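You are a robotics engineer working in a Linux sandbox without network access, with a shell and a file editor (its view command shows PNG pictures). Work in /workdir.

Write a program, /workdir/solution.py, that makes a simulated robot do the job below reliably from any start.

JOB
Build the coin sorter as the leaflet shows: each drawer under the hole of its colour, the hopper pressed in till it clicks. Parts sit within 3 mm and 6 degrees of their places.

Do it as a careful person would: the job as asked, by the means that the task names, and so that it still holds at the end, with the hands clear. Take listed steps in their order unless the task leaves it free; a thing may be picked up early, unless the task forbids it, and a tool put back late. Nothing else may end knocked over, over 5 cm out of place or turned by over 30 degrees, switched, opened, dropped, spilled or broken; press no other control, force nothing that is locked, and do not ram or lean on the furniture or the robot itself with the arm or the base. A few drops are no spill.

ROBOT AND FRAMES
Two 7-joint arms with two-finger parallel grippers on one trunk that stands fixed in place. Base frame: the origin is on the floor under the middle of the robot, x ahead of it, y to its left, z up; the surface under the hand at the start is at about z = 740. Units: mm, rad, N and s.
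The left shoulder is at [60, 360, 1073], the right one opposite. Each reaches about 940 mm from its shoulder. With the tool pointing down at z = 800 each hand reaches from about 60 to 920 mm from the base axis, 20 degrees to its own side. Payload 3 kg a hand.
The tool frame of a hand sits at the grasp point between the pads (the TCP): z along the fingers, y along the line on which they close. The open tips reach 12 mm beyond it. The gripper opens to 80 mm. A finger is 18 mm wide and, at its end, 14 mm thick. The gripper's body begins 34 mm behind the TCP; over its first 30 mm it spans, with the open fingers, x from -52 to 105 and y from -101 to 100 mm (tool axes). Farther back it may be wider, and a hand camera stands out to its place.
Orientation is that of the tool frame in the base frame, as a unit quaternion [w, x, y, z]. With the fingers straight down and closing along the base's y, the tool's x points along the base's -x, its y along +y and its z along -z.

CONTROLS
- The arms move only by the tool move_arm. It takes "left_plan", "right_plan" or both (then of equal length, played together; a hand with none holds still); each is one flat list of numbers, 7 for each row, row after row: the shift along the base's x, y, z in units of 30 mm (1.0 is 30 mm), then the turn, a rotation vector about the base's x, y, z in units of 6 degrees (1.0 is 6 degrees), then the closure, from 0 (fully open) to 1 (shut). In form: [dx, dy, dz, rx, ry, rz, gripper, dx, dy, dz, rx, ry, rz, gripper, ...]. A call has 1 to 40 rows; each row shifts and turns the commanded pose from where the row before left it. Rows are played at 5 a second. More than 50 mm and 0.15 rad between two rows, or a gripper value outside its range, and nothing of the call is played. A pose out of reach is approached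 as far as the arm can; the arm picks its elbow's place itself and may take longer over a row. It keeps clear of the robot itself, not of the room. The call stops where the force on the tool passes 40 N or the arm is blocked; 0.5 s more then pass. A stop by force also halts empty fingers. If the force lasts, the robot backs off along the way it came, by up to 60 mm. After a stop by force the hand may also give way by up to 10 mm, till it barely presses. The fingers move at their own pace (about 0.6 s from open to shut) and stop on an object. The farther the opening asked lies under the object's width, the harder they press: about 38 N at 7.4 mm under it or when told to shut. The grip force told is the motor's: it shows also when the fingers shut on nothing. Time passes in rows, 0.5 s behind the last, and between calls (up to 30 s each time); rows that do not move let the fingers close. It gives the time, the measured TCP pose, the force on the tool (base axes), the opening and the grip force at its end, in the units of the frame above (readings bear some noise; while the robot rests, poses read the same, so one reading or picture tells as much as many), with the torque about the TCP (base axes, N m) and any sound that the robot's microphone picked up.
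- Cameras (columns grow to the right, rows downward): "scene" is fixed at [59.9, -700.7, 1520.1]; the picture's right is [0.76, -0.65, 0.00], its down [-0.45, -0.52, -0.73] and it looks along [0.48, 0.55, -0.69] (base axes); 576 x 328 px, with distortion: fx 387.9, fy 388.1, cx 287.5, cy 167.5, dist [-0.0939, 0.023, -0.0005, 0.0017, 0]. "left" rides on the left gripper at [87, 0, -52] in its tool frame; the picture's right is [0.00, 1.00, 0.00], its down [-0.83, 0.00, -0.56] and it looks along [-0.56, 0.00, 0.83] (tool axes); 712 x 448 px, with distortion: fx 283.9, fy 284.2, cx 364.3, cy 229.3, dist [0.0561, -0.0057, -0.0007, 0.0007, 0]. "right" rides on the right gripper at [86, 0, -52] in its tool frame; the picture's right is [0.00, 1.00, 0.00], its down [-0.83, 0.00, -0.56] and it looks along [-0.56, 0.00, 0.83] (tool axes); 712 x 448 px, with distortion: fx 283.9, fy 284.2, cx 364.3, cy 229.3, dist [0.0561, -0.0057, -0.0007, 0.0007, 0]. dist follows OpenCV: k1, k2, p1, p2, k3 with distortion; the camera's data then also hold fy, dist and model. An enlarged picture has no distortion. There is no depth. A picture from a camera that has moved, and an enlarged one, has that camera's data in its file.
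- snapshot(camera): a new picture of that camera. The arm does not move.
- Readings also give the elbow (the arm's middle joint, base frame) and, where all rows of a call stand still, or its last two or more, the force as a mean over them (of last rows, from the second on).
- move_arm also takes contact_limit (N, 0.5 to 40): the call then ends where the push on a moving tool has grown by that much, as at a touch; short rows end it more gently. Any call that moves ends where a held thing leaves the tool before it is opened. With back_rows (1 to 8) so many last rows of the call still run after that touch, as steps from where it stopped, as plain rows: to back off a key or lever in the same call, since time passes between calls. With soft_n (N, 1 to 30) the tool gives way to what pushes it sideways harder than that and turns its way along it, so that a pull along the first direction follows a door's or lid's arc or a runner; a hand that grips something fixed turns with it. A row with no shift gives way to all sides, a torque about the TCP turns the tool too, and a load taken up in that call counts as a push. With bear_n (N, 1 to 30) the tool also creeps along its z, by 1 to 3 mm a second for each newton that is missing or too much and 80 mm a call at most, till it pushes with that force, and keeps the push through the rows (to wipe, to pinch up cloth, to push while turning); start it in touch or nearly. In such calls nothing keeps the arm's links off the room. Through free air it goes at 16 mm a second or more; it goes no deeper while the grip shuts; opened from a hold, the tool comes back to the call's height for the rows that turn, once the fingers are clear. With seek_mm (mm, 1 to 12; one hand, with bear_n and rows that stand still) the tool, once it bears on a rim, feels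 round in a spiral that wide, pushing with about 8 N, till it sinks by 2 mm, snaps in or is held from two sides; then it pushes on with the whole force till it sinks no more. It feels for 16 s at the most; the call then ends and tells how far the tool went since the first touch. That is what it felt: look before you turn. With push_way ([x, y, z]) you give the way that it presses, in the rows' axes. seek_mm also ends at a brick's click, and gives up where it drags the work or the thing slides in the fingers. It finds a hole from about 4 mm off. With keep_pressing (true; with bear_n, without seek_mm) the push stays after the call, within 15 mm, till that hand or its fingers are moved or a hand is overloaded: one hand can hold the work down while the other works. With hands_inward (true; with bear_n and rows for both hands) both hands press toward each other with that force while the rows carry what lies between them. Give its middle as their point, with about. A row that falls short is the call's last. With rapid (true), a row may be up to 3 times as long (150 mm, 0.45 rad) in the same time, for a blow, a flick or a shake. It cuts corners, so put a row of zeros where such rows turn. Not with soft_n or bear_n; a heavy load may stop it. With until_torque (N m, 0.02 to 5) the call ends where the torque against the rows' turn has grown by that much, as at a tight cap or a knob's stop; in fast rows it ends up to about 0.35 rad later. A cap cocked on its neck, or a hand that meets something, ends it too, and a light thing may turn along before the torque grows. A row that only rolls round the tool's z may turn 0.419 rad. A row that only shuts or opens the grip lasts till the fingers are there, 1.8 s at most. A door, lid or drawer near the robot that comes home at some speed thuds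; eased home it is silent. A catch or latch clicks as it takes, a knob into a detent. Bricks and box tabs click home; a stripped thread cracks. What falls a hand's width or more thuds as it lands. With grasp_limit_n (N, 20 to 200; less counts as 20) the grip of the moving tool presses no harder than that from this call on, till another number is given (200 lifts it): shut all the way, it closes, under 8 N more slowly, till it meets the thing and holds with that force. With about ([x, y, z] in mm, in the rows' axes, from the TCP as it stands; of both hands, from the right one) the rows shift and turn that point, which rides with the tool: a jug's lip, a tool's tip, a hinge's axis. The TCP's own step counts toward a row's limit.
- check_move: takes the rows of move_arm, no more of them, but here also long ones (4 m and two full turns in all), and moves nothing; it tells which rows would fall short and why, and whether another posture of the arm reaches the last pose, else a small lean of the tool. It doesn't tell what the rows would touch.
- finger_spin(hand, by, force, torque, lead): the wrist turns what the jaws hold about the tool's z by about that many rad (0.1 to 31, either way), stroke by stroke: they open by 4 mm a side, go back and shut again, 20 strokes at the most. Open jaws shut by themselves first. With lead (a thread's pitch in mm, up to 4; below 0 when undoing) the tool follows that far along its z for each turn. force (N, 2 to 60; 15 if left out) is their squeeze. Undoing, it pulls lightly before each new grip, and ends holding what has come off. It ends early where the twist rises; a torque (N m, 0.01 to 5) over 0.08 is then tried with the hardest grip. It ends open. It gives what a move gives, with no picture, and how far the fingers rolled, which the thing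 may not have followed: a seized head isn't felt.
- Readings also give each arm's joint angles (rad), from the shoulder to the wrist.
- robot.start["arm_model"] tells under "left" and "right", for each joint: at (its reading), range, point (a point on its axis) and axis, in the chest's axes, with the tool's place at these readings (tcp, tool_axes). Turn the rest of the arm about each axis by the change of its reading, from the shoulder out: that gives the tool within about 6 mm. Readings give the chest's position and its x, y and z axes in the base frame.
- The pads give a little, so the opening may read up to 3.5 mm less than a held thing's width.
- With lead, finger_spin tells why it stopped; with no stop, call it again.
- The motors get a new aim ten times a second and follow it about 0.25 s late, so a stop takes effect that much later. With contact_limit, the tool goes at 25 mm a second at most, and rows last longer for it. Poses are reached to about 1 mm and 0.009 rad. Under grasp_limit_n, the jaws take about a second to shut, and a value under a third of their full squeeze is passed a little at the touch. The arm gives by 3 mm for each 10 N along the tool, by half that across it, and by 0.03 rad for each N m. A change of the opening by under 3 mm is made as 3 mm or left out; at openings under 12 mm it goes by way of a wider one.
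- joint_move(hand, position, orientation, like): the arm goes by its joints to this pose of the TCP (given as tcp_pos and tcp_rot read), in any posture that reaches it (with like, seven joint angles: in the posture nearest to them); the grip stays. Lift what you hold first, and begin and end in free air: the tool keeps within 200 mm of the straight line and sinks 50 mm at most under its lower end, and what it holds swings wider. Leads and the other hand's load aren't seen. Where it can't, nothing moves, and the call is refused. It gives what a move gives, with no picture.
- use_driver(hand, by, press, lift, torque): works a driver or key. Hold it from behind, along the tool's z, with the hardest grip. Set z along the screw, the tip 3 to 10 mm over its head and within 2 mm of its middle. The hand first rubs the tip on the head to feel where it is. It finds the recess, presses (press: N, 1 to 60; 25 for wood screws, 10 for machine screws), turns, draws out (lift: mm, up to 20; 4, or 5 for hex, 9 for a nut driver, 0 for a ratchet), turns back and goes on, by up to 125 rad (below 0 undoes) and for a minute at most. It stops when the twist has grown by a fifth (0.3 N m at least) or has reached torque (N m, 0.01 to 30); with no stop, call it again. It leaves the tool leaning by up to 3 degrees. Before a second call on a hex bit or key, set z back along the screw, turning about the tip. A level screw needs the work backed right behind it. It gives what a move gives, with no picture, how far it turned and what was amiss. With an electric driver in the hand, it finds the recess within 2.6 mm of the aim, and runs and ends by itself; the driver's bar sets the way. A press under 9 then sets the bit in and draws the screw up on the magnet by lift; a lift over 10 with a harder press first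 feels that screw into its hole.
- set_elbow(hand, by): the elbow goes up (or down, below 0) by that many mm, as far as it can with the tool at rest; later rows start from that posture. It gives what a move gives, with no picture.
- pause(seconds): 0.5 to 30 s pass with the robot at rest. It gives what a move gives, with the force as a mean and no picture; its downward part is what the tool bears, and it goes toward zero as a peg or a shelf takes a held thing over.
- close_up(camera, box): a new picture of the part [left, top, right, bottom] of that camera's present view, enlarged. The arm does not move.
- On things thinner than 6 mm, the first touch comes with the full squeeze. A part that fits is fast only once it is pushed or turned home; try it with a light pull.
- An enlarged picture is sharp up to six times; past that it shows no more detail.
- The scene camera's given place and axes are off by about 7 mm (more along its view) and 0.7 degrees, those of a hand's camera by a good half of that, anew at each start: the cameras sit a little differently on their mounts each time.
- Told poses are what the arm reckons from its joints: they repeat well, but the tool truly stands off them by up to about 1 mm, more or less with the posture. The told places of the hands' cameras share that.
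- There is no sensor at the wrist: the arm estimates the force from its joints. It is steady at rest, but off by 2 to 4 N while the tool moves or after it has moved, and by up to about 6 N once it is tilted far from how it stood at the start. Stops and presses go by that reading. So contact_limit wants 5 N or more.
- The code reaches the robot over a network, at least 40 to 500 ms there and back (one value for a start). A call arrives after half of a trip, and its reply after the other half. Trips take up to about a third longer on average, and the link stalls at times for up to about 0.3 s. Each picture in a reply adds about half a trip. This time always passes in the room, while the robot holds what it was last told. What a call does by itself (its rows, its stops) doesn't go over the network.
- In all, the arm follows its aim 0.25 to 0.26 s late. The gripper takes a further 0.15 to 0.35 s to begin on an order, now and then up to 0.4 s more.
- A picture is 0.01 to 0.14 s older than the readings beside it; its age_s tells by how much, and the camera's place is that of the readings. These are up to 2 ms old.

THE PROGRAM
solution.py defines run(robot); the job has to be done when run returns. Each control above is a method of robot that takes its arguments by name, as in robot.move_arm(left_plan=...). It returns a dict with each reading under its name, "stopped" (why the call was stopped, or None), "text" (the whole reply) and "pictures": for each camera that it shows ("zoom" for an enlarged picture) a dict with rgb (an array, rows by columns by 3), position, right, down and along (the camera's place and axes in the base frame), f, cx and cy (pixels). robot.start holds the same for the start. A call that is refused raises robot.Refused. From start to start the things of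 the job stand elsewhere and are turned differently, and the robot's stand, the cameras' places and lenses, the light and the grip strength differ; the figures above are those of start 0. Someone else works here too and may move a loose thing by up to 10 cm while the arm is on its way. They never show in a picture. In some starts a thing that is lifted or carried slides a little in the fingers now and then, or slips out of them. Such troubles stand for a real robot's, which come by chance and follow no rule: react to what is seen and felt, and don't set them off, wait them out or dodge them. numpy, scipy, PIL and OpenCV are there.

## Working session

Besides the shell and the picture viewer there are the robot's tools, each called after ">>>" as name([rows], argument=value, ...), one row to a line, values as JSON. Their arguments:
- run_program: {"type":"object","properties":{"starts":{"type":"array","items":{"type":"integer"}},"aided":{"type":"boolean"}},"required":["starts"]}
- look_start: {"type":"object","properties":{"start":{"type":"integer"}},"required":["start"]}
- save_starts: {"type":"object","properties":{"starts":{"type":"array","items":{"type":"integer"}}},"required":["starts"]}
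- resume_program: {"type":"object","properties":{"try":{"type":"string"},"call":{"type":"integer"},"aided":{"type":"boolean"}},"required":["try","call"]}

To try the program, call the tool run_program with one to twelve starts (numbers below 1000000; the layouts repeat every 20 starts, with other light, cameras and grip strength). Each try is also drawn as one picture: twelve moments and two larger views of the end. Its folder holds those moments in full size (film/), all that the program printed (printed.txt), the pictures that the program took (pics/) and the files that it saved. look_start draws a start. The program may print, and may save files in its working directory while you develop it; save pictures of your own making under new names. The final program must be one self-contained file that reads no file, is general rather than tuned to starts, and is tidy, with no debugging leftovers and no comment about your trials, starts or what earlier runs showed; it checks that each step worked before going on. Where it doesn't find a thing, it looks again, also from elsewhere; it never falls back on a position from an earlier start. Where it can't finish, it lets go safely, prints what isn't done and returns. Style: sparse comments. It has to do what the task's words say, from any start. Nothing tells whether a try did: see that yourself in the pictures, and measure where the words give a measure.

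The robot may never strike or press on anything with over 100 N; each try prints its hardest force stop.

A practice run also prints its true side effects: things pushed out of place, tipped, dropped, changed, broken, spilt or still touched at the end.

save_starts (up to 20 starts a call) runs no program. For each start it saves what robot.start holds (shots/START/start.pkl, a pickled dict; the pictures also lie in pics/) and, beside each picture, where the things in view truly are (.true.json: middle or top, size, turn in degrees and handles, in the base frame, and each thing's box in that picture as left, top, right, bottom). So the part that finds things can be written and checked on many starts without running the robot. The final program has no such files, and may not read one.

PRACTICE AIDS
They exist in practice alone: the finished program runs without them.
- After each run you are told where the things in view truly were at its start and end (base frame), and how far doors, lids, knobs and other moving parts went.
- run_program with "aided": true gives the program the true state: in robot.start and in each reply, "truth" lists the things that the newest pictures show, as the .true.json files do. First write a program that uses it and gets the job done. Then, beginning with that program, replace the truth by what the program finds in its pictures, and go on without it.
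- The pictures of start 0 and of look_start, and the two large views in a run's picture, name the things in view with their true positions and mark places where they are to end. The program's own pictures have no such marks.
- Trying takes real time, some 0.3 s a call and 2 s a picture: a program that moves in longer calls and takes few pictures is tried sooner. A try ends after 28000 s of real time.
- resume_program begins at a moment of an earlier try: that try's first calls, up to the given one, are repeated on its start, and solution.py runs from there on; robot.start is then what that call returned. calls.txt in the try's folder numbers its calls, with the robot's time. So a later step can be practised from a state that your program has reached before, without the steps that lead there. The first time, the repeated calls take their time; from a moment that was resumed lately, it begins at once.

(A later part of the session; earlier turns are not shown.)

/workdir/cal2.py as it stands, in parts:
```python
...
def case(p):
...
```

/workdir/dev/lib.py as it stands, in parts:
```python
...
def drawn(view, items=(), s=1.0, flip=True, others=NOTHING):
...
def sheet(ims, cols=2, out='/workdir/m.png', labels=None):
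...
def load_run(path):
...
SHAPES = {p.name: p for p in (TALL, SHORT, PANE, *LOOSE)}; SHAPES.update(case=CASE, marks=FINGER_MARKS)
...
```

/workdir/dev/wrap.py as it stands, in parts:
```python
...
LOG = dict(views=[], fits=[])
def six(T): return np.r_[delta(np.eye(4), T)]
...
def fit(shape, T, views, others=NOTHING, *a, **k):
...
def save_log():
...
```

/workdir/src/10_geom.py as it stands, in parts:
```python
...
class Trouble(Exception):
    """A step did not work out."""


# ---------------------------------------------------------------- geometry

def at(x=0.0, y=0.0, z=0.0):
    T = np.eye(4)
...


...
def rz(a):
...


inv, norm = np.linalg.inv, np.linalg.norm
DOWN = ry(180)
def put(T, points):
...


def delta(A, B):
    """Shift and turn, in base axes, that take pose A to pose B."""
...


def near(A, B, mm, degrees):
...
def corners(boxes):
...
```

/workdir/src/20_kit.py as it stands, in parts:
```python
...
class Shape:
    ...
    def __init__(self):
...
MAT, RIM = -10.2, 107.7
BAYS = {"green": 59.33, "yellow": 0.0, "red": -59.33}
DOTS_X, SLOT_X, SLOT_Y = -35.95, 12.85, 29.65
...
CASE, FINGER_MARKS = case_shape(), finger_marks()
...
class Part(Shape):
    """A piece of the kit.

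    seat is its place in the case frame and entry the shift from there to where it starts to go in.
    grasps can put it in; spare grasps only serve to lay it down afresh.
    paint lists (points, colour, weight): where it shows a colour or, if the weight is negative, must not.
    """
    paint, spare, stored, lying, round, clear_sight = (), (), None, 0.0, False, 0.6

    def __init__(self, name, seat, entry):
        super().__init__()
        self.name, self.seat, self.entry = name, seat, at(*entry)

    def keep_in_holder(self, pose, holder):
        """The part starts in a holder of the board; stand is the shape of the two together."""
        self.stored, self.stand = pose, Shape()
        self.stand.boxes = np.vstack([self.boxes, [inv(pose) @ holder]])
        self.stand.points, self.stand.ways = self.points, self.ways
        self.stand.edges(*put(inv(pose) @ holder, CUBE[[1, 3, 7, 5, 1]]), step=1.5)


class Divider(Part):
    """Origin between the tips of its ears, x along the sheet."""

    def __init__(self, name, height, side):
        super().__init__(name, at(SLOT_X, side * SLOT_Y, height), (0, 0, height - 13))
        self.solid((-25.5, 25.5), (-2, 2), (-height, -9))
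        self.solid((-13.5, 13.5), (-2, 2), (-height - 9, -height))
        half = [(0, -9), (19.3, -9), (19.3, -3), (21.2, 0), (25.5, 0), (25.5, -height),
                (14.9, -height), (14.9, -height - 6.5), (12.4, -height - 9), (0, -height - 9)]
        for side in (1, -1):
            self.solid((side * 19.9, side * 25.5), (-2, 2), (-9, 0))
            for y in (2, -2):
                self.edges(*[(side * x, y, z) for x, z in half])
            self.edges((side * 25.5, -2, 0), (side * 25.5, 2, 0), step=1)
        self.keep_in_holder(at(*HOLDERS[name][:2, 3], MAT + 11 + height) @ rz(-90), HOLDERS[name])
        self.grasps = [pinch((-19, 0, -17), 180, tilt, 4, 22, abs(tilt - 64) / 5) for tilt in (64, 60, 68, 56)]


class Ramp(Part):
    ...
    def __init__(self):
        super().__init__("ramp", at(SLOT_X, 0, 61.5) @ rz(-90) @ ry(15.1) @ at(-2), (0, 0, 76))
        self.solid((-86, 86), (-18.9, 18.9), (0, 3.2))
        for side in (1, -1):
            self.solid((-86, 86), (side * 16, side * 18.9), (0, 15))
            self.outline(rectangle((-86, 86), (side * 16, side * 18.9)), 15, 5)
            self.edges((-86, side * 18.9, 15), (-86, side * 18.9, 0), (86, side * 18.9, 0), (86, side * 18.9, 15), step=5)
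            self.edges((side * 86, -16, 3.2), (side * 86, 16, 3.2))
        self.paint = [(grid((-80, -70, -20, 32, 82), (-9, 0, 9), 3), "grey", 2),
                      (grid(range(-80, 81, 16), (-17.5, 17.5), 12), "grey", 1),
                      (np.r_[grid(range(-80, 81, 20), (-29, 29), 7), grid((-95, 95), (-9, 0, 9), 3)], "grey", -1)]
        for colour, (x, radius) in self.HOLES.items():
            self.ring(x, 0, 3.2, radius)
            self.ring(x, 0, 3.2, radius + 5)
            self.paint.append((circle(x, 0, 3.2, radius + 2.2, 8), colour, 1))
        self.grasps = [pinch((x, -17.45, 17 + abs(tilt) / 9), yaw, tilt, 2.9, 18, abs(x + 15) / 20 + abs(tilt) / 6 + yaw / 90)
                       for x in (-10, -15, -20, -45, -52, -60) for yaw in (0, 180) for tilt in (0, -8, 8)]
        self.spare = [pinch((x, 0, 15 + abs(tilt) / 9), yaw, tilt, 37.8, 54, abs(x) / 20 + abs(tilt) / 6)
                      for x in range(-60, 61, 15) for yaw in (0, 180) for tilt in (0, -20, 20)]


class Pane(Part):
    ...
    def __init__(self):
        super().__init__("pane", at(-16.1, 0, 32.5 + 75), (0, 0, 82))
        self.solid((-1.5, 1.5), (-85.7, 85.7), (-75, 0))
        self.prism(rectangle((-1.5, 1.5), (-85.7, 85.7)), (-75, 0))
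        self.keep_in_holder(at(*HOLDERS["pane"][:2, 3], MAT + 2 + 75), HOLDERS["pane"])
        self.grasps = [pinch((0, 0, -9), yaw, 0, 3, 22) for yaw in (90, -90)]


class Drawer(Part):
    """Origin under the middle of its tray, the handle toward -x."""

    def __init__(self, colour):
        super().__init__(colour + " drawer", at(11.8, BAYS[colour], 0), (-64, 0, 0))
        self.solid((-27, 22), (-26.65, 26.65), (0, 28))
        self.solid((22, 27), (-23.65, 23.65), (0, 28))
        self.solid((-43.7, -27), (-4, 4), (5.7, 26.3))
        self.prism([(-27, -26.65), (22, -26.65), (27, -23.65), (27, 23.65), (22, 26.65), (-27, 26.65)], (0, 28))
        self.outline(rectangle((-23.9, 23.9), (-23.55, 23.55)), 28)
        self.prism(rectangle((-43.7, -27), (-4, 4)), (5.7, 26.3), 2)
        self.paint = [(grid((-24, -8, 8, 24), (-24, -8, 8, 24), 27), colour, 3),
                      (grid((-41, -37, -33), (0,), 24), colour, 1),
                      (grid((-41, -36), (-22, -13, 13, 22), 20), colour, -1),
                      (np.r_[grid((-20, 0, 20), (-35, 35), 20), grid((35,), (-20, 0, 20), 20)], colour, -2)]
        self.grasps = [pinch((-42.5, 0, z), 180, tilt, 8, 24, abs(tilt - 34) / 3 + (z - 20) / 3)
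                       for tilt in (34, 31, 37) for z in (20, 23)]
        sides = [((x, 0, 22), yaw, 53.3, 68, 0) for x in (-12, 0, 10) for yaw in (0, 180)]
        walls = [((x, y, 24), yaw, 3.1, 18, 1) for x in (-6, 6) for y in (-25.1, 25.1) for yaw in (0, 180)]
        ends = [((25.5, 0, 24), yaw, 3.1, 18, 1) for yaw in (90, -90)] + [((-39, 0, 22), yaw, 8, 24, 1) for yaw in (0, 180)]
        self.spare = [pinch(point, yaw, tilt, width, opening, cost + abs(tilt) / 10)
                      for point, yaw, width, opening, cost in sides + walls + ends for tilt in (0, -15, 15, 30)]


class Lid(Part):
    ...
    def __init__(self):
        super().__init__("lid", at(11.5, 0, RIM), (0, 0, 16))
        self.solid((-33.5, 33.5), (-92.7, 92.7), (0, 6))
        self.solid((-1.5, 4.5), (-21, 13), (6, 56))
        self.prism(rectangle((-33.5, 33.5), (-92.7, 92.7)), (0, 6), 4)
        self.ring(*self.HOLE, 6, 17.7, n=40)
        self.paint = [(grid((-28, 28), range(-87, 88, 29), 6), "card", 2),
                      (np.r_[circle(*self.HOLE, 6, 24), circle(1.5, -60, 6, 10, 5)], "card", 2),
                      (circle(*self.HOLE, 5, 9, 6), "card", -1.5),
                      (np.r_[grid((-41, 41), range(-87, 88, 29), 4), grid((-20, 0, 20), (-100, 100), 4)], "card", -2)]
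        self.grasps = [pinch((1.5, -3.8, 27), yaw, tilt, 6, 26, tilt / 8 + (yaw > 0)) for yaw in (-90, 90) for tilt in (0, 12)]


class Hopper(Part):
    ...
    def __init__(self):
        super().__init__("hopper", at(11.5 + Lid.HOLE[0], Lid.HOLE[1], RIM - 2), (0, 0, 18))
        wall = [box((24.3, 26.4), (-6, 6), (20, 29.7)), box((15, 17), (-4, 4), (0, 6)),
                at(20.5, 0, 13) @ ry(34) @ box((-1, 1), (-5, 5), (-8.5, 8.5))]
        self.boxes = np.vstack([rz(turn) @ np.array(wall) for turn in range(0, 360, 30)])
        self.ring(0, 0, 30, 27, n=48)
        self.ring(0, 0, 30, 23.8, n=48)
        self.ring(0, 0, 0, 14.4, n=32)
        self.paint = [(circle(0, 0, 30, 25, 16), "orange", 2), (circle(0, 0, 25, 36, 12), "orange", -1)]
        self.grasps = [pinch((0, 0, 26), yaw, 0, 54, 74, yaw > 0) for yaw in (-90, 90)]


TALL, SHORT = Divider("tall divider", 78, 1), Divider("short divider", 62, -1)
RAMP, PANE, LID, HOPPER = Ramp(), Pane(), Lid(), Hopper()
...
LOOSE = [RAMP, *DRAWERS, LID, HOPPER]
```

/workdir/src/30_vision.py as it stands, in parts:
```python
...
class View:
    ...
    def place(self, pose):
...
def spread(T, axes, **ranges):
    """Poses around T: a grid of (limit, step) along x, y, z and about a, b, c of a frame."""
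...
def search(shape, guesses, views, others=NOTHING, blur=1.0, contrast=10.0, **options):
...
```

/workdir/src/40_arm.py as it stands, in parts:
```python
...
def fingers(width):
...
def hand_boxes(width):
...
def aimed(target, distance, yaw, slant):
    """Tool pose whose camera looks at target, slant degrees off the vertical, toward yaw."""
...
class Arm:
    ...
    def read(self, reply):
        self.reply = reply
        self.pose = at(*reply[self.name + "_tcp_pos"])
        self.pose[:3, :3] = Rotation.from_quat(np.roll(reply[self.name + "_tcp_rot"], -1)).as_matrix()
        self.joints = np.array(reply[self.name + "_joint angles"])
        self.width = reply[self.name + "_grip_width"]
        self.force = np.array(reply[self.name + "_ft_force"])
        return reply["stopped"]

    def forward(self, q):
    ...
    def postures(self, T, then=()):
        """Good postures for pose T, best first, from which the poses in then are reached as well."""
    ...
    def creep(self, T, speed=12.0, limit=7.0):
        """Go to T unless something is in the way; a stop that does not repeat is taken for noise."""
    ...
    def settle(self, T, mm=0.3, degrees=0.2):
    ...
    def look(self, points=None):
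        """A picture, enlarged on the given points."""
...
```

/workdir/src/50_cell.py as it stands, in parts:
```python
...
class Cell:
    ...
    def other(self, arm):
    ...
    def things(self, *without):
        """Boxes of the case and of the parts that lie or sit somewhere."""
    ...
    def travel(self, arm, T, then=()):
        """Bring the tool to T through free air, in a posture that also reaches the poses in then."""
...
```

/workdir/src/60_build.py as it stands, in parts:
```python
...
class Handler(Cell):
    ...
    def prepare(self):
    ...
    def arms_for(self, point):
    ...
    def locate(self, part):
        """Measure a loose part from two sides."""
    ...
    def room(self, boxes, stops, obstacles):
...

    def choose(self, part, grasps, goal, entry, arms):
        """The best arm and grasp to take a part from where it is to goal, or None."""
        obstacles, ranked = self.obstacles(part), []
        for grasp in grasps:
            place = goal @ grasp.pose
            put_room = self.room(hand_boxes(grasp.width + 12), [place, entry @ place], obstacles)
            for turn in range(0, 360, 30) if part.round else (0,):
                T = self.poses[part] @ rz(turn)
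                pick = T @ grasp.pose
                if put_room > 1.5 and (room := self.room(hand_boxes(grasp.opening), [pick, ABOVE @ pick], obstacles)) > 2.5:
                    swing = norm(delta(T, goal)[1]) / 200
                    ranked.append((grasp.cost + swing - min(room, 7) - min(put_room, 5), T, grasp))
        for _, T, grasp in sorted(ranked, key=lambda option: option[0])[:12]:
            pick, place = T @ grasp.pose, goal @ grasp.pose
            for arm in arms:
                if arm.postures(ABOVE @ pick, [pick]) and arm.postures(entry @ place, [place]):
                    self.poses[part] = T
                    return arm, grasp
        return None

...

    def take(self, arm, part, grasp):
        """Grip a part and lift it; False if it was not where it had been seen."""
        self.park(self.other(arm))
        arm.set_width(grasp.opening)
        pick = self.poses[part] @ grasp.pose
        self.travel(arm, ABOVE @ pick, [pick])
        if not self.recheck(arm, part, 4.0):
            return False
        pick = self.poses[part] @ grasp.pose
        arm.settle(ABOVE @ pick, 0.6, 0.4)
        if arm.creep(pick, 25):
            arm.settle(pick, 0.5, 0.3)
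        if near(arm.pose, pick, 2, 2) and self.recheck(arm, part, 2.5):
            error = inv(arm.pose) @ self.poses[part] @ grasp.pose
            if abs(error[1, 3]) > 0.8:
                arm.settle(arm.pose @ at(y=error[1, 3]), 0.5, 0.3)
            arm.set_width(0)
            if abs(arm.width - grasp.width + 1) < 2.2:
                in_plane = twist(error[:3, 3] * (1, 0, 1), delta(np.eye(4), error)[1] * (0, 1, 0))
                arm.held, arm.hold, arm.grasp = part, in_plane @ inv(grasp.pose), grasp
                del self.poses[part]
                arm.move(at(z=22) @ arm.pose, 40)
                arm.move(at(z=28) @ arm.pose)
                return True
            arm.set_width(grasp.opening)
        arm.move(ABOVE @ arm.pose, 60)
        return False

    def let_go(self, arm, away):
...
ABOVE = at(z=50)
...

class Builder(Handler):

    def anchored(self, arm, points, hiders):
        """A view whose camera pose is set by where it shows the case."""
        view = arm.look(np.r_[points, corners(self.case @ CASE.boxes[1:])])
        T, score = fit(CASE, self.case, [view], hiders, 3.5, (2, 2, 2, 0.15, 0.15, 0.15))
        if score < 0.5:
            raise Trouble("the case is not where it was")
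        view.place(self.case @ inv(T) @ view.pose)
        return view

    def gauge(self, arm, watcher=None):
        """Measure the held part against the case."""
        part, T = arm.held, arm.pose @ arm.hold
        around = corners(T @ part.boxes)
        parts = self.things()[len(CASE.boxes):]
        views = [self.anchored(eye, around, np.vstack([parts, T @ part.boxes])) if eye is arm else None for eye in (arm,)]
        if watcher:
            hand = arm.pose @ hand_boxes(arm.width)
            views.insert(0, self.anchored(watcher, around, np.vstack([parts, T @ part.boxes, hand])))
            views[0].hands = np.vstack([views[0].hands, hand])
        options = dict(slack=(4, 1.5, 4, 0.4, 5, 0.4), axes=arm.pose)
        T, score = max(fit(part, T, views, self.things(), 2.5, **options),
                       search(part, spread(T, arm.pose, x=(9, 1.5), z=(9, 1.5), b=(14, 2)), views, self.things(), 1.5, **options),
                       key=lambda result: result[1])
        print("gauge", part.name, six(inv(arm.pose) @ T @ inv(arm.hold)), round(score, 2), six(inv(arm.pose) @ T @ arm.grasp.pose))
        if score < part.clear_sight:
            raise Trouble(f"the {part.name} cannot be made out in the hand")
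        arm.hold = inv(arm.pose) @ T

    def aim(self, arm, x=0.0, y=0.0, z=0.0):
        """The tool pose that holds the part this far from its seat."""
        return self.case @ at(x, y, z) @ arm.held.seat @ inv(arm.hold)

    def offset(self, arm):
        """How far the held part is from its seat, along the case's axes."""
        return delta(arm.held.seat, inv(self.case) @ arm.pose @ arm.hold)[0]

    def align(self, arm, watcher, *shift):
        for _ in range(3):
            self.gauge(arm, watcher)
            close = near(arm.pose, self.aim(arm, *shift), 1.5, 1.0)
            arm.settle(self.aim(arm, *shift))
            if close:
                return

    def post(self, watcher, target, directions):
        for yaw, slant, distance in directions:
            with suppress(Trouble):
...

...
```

View /workdir/m.png

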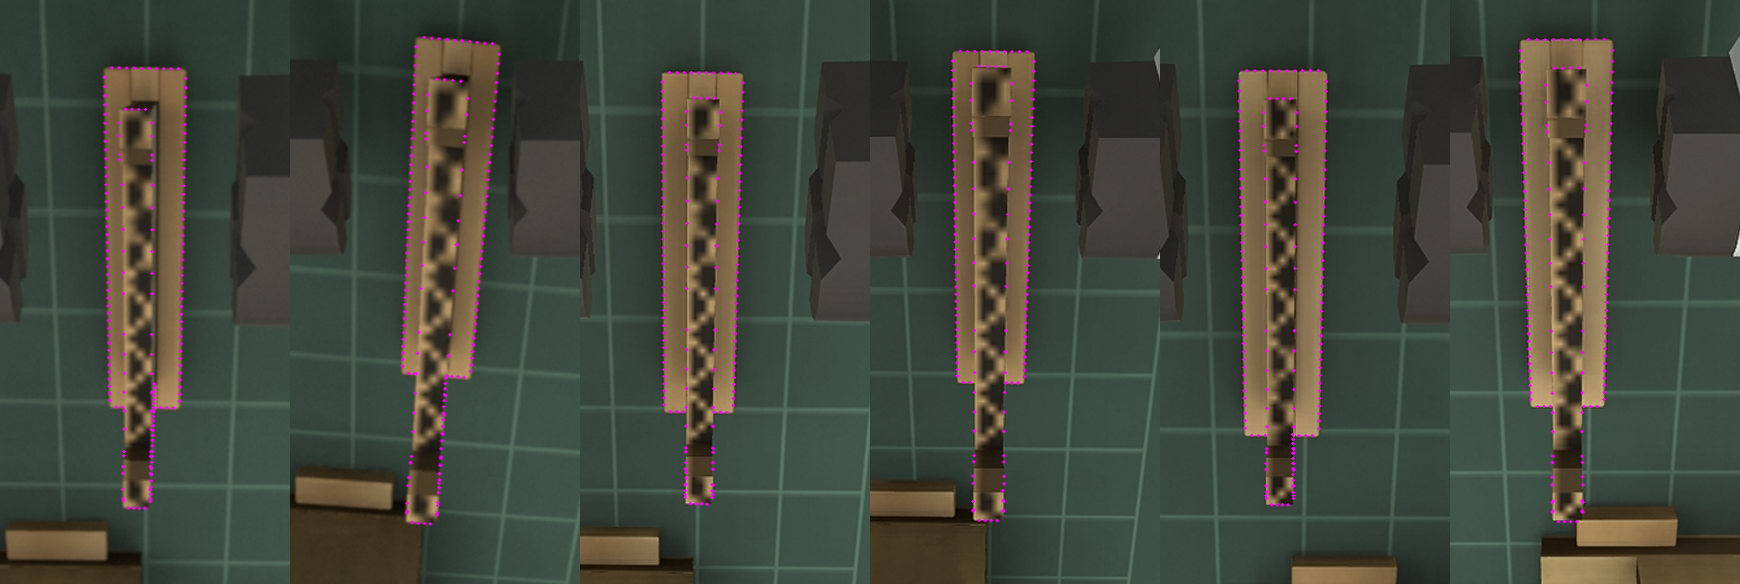

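```bash
cd /workdir; python3 - <<'E'
p='src/20_kit.py'; s=open(p).read()
s=s.replace('''    seat is its place in the case frame and entry the shift from there to where it starts to go in.
''','''    seat is its place in the case frame; stations are the shifts from there at which it is lined up
    on the way in, and home is the shift it is finally pushed toward.
''')
s=s.replace('''    def __init__(self, name, seat, entry):
        super().__init__()
        self.name, self.seat, self.entry = name, seat, at(*entry)
''','''    def __init__(self, name, seat, stations, home):
        super().__init__()
        self.name, self.seat, self.stations, self.home = name, seat, np.array(stations, float), np.array(home, float)
''')
s=s.replace('''at(SLOT_X, side * SLOT_Y, height), (0, 0, height - 13))''','''at(SLOT_X, side * SLOT_Y, height),
                         [(-8, 0, 125), (-0.3, 0, height - 13)], (-0.3, 0, -1))''')
s=s.replace('''@ at(-2), (0, 0, 76))''','''@ at(-2),
                         [(0, 3, 78), (0, 0, 29)], (0, 0, -3))''')
s=s.replace('''at(-16.1, 0, 32.5 + 75), (0, 0, 82))''','''at(-16.1, 0, 32.5 + 75), [(0, 0, 84)], (0, 0, -1))''')
s=s.replace('''at(11.8, BAYS[colour], 0), (-64, 0, 0))''','''at(11.8, BAYS[colour], 0), [(-64, 0, 9), (-62, 0, 1.8)], (-0.3, 0, 1.2))''')
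s=s.replace('''at(11.5, 0, RIM), (0, 0, 16))''','''at(11.5, 0, RIM), [(0, 0, 18)], (0, 0, -1))''')
s=s.replace('''RIM - 2), (0, 0, 18))''','''RIM - 2), [(0, 0, 18)], (0, 0, 0))''')
open(p,'w').write(s)

p='src/10_geom.py'; s=open(p).read()
s=s.replace('''    """A step did not work out."""
''','''    """A step did not work out."""


class Slipped(Exception):
    """A part has left the fingers."""
''')
open(p,'w').write(s)

p='src/40_arm.py'; s=open(p).read()
s=s.replace('''        return reply["stopped"]
''','''        if self.held and self.width < 0.8 * self.grasp.width - 1.2:
            raise Slipped(self)
        return reply["stopped"]
''')
open(p,'w').write(s)

p='src/60_build.py'; s=open(p).read()
a=s.index('    def choose('); b=s.index('    def take(')
s=s[:a]+'''    def choose(self, part, grasps, way_in, arms):
        """The best arm and grasp to take a part from where it is through the poses way_in, or None."""
        obstacles, ranked = self.obstacles(part), []
        for grasp in grasps:
            put_room = self.room(grasp.pose @ hand_boxes(grasp.width + 12), way_in, obstacles)
            for turn in range(0, 360, 30) if part.round else (0,):
                T = self.poses[part] @ rz(turn)
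                if put_room > 1.5 and (room := self.room(grasp.pose @ hand_boxes(grasp.opening), [T, ABOVE @ T], obstacles)) > 2.5:
                    swing = norm(delta(T, way_in[0])[1]) / 200
                    ranked.append((grasp.cost + swing - min(room, 7) - min(put_room, 5), T, grasp))
        for _, T, grasp in sorted(ranked, key=lambda option: option[0])[:12]:
            pick, places = T @ grasp.pose, [pose @ grasp.pose for pose in way_in]
            for arm in arms:
                if arm.postures(ABOVE @ pick, [pick]) and arm.postures(places[0], places[1:]):
                    self.poses[part] = T
                    return arm, grasp
        return None

    def is_stored(self, part):
        return part.stored is not None and part in self.poses and near(self.poses[part], self.case @ part.stored, 8, 4)

    def recheck(self, arm, part, reach):
        """Look at a part once more from the hand that is about to take it."""
        T = self.poses[part]
        shape, turn = (part.stand, 0.5) if self.is_stored(part) else (part, 0.01 if part.round else 2)
        view = arm.look(corners(T @ shape.boxes))
        guesses = spread(T, T, x=(reach, reach / 5), y=(reach, reach / 5))
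        T, score = search(shape, guesses, [view], self.things(part), 0.8, slack=(2, 2, 0.7, 0.3, 0.3, turn), axes=T)
        if score < part.clear_sight or not near(T, self.poses[part], reach + 0.5, 4):
            return False
        self.poses[part] = T
        return True

'''+s[b:]
a=s.index('class Builder(')
s=s[:a]+'''class Builder(Handler):

    def anchored(self, arm, points, hiders):
        """A view whose camera pose is set by where it shows the case."""
        view = arm.look(np.r_[points, corners(self.case @ CASE.boxes[1:])])
        T, score = fit(CASE, self.case, [view], hiders, 3.5, (2, 2, 2, 0.15, 0.15, 0.3))
        if score < 0.5:
            raise Trouble("the case is not where it was")
        view.place(self.case @ inv(T) @ view.pose)
        return view

    def gauge(self, arm, watcher):
        """Measure the held part against the case."""
        part, T = arm.held, arm.pose @ arm.hold
        around, hand = corners(T @ part.boxes), arm.pose @ hand_boxes(arm.width)
        hiders = np.vstack([self.things()[len(CASE.boxes):], T @ part.boxes])
        views = [self.anchored(arm, around, hiders)]
        if watcher:
            views.insert(0, self.anchored(watcher, around, np.vstack([hiders, hand])))
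            views[0].hands = np.vstack([views[0].hands, hand])
        options = dict(slack=(4, 1.5, 4, 0.4, 5, 0.4), axes=arm.pose)
        kept = fit(part, T, views, self.things(), 2.0, **options)
        slid = search(part, spread(T, arm.pose, x=(9, 1.5), z=(9, 1.5), b=(14, 2)), views, self.things(), 1.5, **options)
        T, score = slid if slid[1] > kept[1] + 0.06 else kept
        if score < part.clear_sight:
            raise Trouble(f"the {part.name} cannot be made out in the hand")
        arm.hold = inv(arm.pose) @ T

    def aim(self, arm, shift):
        """The tool pose that holds the part this far from its seat."""
        return self.case @ at(*shift) @ arm.held.seat @ inv(arm.hold)

    def offset(self, arm):
        """How far the held part is from its seat, along the case's axes."""
        return delta(arm.held.seat, inv(self.case) @ arm.pose @ arm.hold)[0]

    def align(self, arm, watcher, shift):
        for _ in range(3):
            self.gauge(arm, watcher)
            close = near(arm.pose, self.aim(arm, shift), 1.5, 1.0)
            arm.settle(self.aim(arm, shift))
            if close:
                return

    def post(self, watcher, part):
        """Put the free hand where its camera sees the part go in."""
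        target = put(self.case @ at(*part.stations[-1] * 0.8) @ part.seat, part.points.mean(0))
        for distance, (yaw, slant) in itertools.product((300, 360), part.watch):
            with suppress(Trouble):
                self.travel(watcher, aimed(target, distance, -yaw * watcher.side, slant))
                return watcher
        return None

    def way_in(self, part):
        return [self.case @ at(*shift) @ part.seat for shift in (*part.stations, part.home)]

    def insert(self, arm):
        part = arm.held
        first, *rest = [T @ inv(arm.hold) for T in self.way_in(part)]
        self.travel(arm, first, rest)
        watcher = self.post(self.other(arm), part)
        for shift in part.stations:
            arm.creep(self.aim(arm, shift), 25)
            self.align(arm, watcher, shift)
        arm.creep(self.aim(arm, part.home))
        self.gauge(arm, watcher)
        self.let_go(arm, at(*self.case[:3, :3] @ part.away))
        self.seated.append(part)

    def install(self, part):
        if part in LOOSE:
            self.locate(part)
        arm, grasp = self.choose(part, part.grasps, self.way_in(part), self.arms_for(self.poses[part][:3, 3]))
        if not self.take(arm, part, grasp):
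            raise Trouble("not taken")
        self.insert(arm)
'''
open(p,'w').write(s)

p='src/20_kit.py'; s=open(p).read()
s=s.replace('''    paint, spare, stored, lying, round, clear_sight = (), (), None, 0.0, False, 0.6
''','''    paint, spare, stored, lying, round, clear_sight = (), (), None, 0.0, False, 0.6
    watch, away = ((25, 58), (35, 50), (50, 50), (75, 45)), (0, 0, 60)
''')
s=s.replace('''    """Origin between the tips of its ears, x along the sheet."""
''','''    """Origin between the tips of its ears, x along the sheet."""
    watch = ((95, 55), (85, 50), (75, 45))
''')
s=s.replace('''    """Origin under the middle of its tray, the handle toward -x."""
''','''    """Origin under the middle of its tray, the handle toward -x."""
    watch, away = ((75, 58), (65, 52), (85, 48), (55, 45)), (-30, 0, 45)
''')
open(p,'w').write(s)
E
cat >> dev/wrap.py <<'E'
def _traced(cls, name, after):
    f = getattr(cls, name)
    def g(self, *a, **k):
        out = f(self, *a, **k); after(self, out, *a, **k); return out
    setattr(cls, name, g)
def _t(arm): return 't%.0f' % arm.reply['time']
_traced(Builder, 'gauge', lambda s, out, arm, w: print(_t(arm), ' gauge', arm.held.name, 'w' if w else '-', 'off', np.r_[delta(arm.held.seat, inv(s.case) @ arm.pose @ arm.hold)].round(1), 'hold', six(arm.hold @ arm.grasp.pose).round(1), 'sc', np.array([f['score'] for f in LOG['fits'][-6:]]), 'v', len(LOG['views']) - 1))
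_traced(Handler, 'recheck', lambda s, out, arm, part, r: print(_t(arm), ' recheck', part.name, out, round(max(f['score'] for f in LOG['fits'][-3:]), 2), 'v', len(LOG['views']) - 1))
_traced(Handler, 'take', lambda s, out, arm, part, g: print(_t(arm), 'take', part.name, arm.name, out, arm.width, six(g.pose @ inv(DOWN)).round(0)))
_traced(Handler, 'locate', lambda s, out, part: print('located', part.name, six(inv(s.case) @ s.poses[part]).round(1), round(max(f['score'] for f in LOG['fits'][-3:]), 2), 'v', len(LOG['views']) - 1))
_read = Arm.read
def _dev_read(self, reply):
    if reply['stopped'] or reply.get('sound'):
        print('t%.0f' % reply['time'], '  !', self.name, str(reply['stopped'])[:110], reply.get('sound') or '', np.array(reply[self.name + '_ft_force']), np.array(reply[self.name + '_tcp_pos']))
    return _read(self, reply)
Arm.read = _dev_read
E
cat > dev/t3.py <<'E'
def run(robot):
    c = Builder(robot)
    try:
        c.prepare()
        for part in (TALL, SHORT, RAMP, PANE):
            c.install(part)
        print(c.left.reply.keys())
    finally:
        LOG['state'] = dict(case=c.case)
        save_log()
E
./mk dev/t3.py
```

```text
(no output)
```

>>> run_program(starts=[7])

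```text
start 7: the program crashed; ended at 352 s after 257 calls; force stops 0; side effects: none; picture: runs/016_start7/film.png
truly, at the start (base frame, mm): tall divider middle [793.0, 16.0, 792.0], turned -90.0 degrees; short divider middle [708.0, 16.0, 784.0], turned -90.0 degrees; coin ramp middle [585.0, 95.0, 760.0], turned -34.0 degrees; front pane middle [813.0, -411.0, 786.0], turned -90.0 degrees; yellow coin drawer middle [640.0, -64.0, 761.0], turned 24.0 degrees; red coin drawer middle [585.0, -149.0, 761.0], turned -90.0 degrees; green coin drawer middle [562.0, -233.0, 761.0], turned -55.0 degrees; sorter lid middle [585.0, -444.0, 776.0], turned 9.0 degrees; coin hopper middle [553.0, -347.0, 762.0], turned 8.0 degrees; sorter case middle [747.0, -149.0, 806.0], turned -90.0 degrees; sorter kit board middle [688.0, -149.0, 753.0], turned -90.0 degrees
truly, at the end (base frame, mm): tall divider middle [760.0, -119.0, 791.0], turned 0.0 degrees; short divider middle [760.0, -179.0, 783.0], turned 0.0 degrees; coin ramp middle [761.0, -149.0, 826.0], turned -90.0 degrees; front pane middle [813.0, -411.0, 786.0], turned -90.0 degrees; yellow coin drawer middle [640.0, -64.0, 761.0], turned 24.0 degrees; red coin drawer middle [585.0, -149.0, 761.0], turned -90.0 degrees; green coin drawer middle [562.0, -233.0, 761.0], turned -55.0 degrees; sorter lid middle [585.0, -444.0, 776.0], turned 9.0 degrees; coin hopper middle [553.0, -347.0, 762.0], turned 8.0 degrees; sorter leaflet middle [967.0, -245.0, 873.0], turned -88.0 degrees; sorter case middle [747.0, -149.0, 806.0], turned -90.0 degrees; sorter kit board middle [688.0, -149.0, 753.0], turned -90.0 degrees
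.4  1.1 -0.3  0.3 -1.1] sc [0.96 0.88 0.8  0.8  0.8  0.47] v 29
t208  gauge short divider w off [ -7.8   0.4 125.4  -0.2   0.3   0.2] hold [ 0.8 -1.2  1.3 -0.3  0.2 -1.3] sc [0.98 0.89 0.83 0.83 0.83 0.6 ] v 31
t219  gauge short divider w off [-0.   0.3 49.3 -0.1 -2.5  0.5] hold [-0.  -1.1  2.5 -0.2  2.7 -1.4] sc [0.92 0.86 0.74 0.74 0.62 0.65] v 33
t226  gauge short divider w off [ 0.1  0.3 48.8  0.7  1.1  0.4] hold [ 0.2 -1.3  2.   0.4  1.8 -1.2] sc [0.96 0.87 0.7  0.71 0.69 0.63] v 35
t234  gauge short divider w off [-0.7 -0.9 49.   0.5 -0.3 -0.3] hold [ 0.4 -1.2  2.1  0.6  2.3 -0.8] sc [0.91 0.88 0.65 0.67 0.7  0.7 ] v 37
t244   ! left stopped in row 19 (left hand): the force on the tool changed by as much as was asked; the commanded pose now l  [-1.6  0.1 -1. ] [ 739.  -178.8  812.6]
t246   ! left stopped in row 4 (left hand): the force on the tool changed by as much as was asked; the commanded pose now li  [-1.9  0.3 -0.9] [ 738.9 -178.8  812.6]
t247  gauge short divider w off [-0.8 -0.3  9.7  0.4 -2.  -0.1] hold [ 0.2 -1.5  2.6  0.8  4.5 -0.7] sc [0.89 0.8  0.77 0.65 0.39 0.62] v 39
located ramp [-160.   243.2   -4.9   -5.    -1.6  -34.2] 0.86 v 42
t279  recheck ramp True 0.99 v 43
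t291  recheck ramp True 0.95 v 44
t296 take ramp right True 2.0 [-52. -17.  17.   0.   0.   0.]
t307  gauge ramp - off [-1.4  3.9 78.5  0.2  0.4  0.4] hold [ 1.6 -1.5 -0.3  0.2 -0.  -0.5] sc [0.73 0.8  0.89 0.89 0.89 0.66] v 45
t313  gauge ramp - off [ 0.2  3.2 78.   0.2 -0.1  0.1] hold [ 1.6 -1.7 -0.3  0.2 -0.  -0.5] sc [0.66 0.81 0.92 0.92 0.67 0.93] v 46
t322  gauge ramp - off [ 0.4  1.6 29.8 -0.7 -0.1  0.4] hold [ 3.2 -1.5 -0.5  0.3 -0.5 -0.6] sc [0.93 0.97 0.94 0.94 0.68 0.64] v 47
t328  gauge ramp - off [-0.   0.3 29.3 -0.  -0.2  0.4] hold [ 3.3 -1.1 -0.5  0.4 -0.5 -0.7] sc [0.64 0.95 0.93 0.93 0.69 0.67] v 48
t337  gauge ramp - off [ 0.4 -0.  -0.5 -0.1 -0.   0.2] hold [ 3.3 -1.2 -0.4  0.4 -0.3 -0.5] sc [0.67 0.96 0.93 0.93 0.93 0.91] v 49
t351  recheck pane False 0.85 v 50
t351 take pane right False 22.0 [  0.   0.  -9.   0.   0. -90.]
Traceback (most recent call last):
  File "solution.py", line 1226, in run
    c.install(part)
    ~~~~~~~~~^^^^^^
  File "solution.py", line 1176, in install
    raise Trouble("not taken")
<run_path>.Trouble: not taken
```

```bash
cd /workdir; cat >> dev/wrap.py <<'E'
import builtins
_dbg = []
_say = print
def print(*a):
    _dbg.append(' '.join(str(x) for x in a))
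def save_log():
    pickle.dump(LOG, open('log.pkl', 'wb'))
    open('dbg.txt', 'w').write('\n'.join(_dbg) + '\n')
E
head -12 runs/016_start7/printed.txt; cat > /tmp/a.py <<'E'
exec(open('/workdir/dev/lib.py').read())
log,V=load_run('/workdir/runs/016_start7')
def show(ks,name,s=1.0):
    ims=[]
    for k in ks:
        fs=[f for f in log['fits'] if f['name']==name and k in [a for a,_ in f['views']]]
        f=max(fs,key=lambda f:f['score']); V[k].place(dict(f['views'])[k])
        ims.append(drawn(V[k],[(SHAPES[name],f['T'])],s,others=f['others']))
    return ims
sheet(show([32,33,36,37],'short divider')+show([50],'pane')+show([47],'ramp'))
print([ (six(inv(f['start'])@f['T']), f['score'], six(f['T'])) for f in log['fits'][-3:]], six(log['state']['case']))
E
python3 /tmp/a.py
```

```text
t81  recheck tall divider True 0.96 v 14
t89  recheck tall divider True 0.96 v 15
t94 take tall divider left True 3.6 [-19.   0. -17. -95.   0. 153.]
REFUSED left [792.8  36.1 938.6] [ 732.6  -118.   1012.96] [0.23 0.92 0.01 1.21 1.27 1.14 1.13] [ 0.74  0.7  -0.1   1.42 -1.51  0.56 -1.24] it found no way there; nothing moved
REFUSED left [792.8  36.1 938.6] [764.41  35.45 907.67] [0.23 0.92 0.01 1.21 1.27 1.14 1.13] [ 0.49  0.81 -0.05  1.32 -0.12  0.85 -0.06] it found no way there; nothing moved
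REFUSED left [764.4  35.8 907.8] [ 732.6  -118.   1012.96] [ 0.48  0.81 -0.04  1.32 -0.12  0.85 -0.05] [ 0.74  0.7  -0.1   1.42 -1.51  0.56 -1.24] it found no way there; nothing moved
t111  gauge tall divider w off [ -6.3   1.3 123.   -1.2  -0.1  -0.2] hold [-0.7 -1.   1.6 -0.2  0.1 -1. ] sc [0.95 0.84 0.89 0.88 0.87 0.9 ] v 17
t117  gauge tall divider w off [ -8.   -0.  125.2  -0.4   0.1   0.1] hold [-0.3 -0.8  1.6 -0.1  0.  -1.3] sc [0.95 0.84 0.85 0.85 0.84 0.53] v 19
t128  gauge tall divider w off [-1.3  0.5 64.   1.2  0.1  0. ] hold [-1.1 -1.1  1.4  0.7 -0.1 -0.2] sc [0.96 0.82 0.81 0.81 0.53 0.54] v 21
t135  gauge tall divider w off [-0.1  0.2 64.4  0.2 -0.8  0.1] hold [-1.5 -1.   2.   0.7  0.7 -0.2] sc [0.93 0.8  0.69 0.74 0.54 0.54] v 23
t148  gauge tall divider w off [ 0.5  0.5 -1.7 -0.4  0.3 -0.1] hold [-1.3 -1.   2.6  0.6  0.3 -0.4] sc [0.89 0.74 0.66 0.67 0.64 0.58] v 25
t168  recheck short divider True 0.96 v 26Traceback (most recent call last):
  File "/tmp/a.py", line 10, in <module>
    sheet(show([32,33,36,37],'short divider')+show([50],'pane')+show([47],'ramp'))
                                              ~~~~^^^^^^^^^^^^^
  File "/tmp/a.py", line 7, in show
    f=max(fs,key=lambda f:f['score']); V[k].place(dict(f['views'])[k])
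ValueError: max() iterable argument is empty
```

View /workdir/m.png

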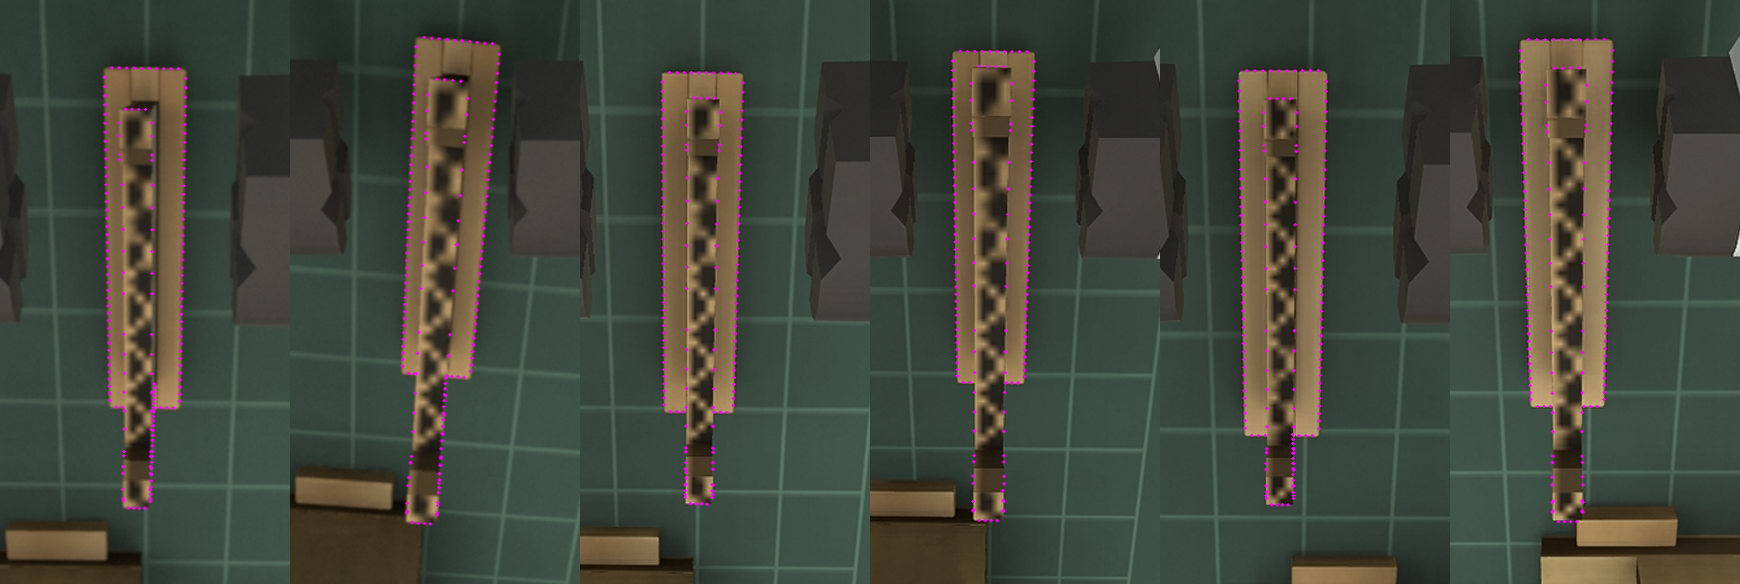

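```bash
cd /workdir; cat >> dev/wrap.py <<'E'
for _p in (TALL, SHORT, PANE): _p.stand.name = _p.name + ' stand'
E
cat >> dev/lib.py <<'E'
SHAPES.update({p.name + ' stand': p.stand for p in (TALL, SHORT, PANE)})
def show(log, V, ks, name, s=1.0, shape=None, plain=False):
    ims = []
    for k in ks:
        fs = [f for f in log['fits'] if f['name'] == name and k in [a for a, _ in f['views']]]
        if not fs or plain: ims.append(drawn(V[k], [], s)); continue
        f = max(fs, key=lambda f: f['score']); V[k].place(dict(f['views'])[k])
        ims.append(drawn(V[k], [(shape or SHAPES[name], f['T'])], s, others=f['others']))
    return ims
E
cat > /tmp/a.py <<'E'
exec(open('/workdir/dev/lib.py').read())
log,V=load_run('/workdir/runs/016_start7')
sheet(show(log,V,[32,33,36,37],'short divider')+show(log,V,[50],'marks',shape=PANE.stand)+show(log,V,[47],'ramp'))
print([ (six(inv(f['start'])@f['T']), f['score'], six(f['T'])) for f in log['fits'][-3:]], six(log['state']['case']))
E
python3 /tmp/a.py
```

```text
[(array([-0.93,  0.08,  1.96,  0.02, -1.16, -0.47]), np.float32(0.85438234), array([ 811.54, -412.03,  826.33,    0.03,   -1.16,    0.08])), (array([-0.91, -0.08,  1.87, -0.02, -1.16, -0.46]), np.float32(0.8442942), array([ 811.53, -408.98,  826.24,   -0.02,   -1.16,    0.08])), (array([-0.86,  0.75,  1.92, -0.09, -1.16, -0.46]), np.float32(0.8536625), array([ 811.54, -404.16,  826.29,   -0.09,   -1.16,    0.09]))] [ 747.35 -147.51  757.57    0.      0.      0.54]
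```

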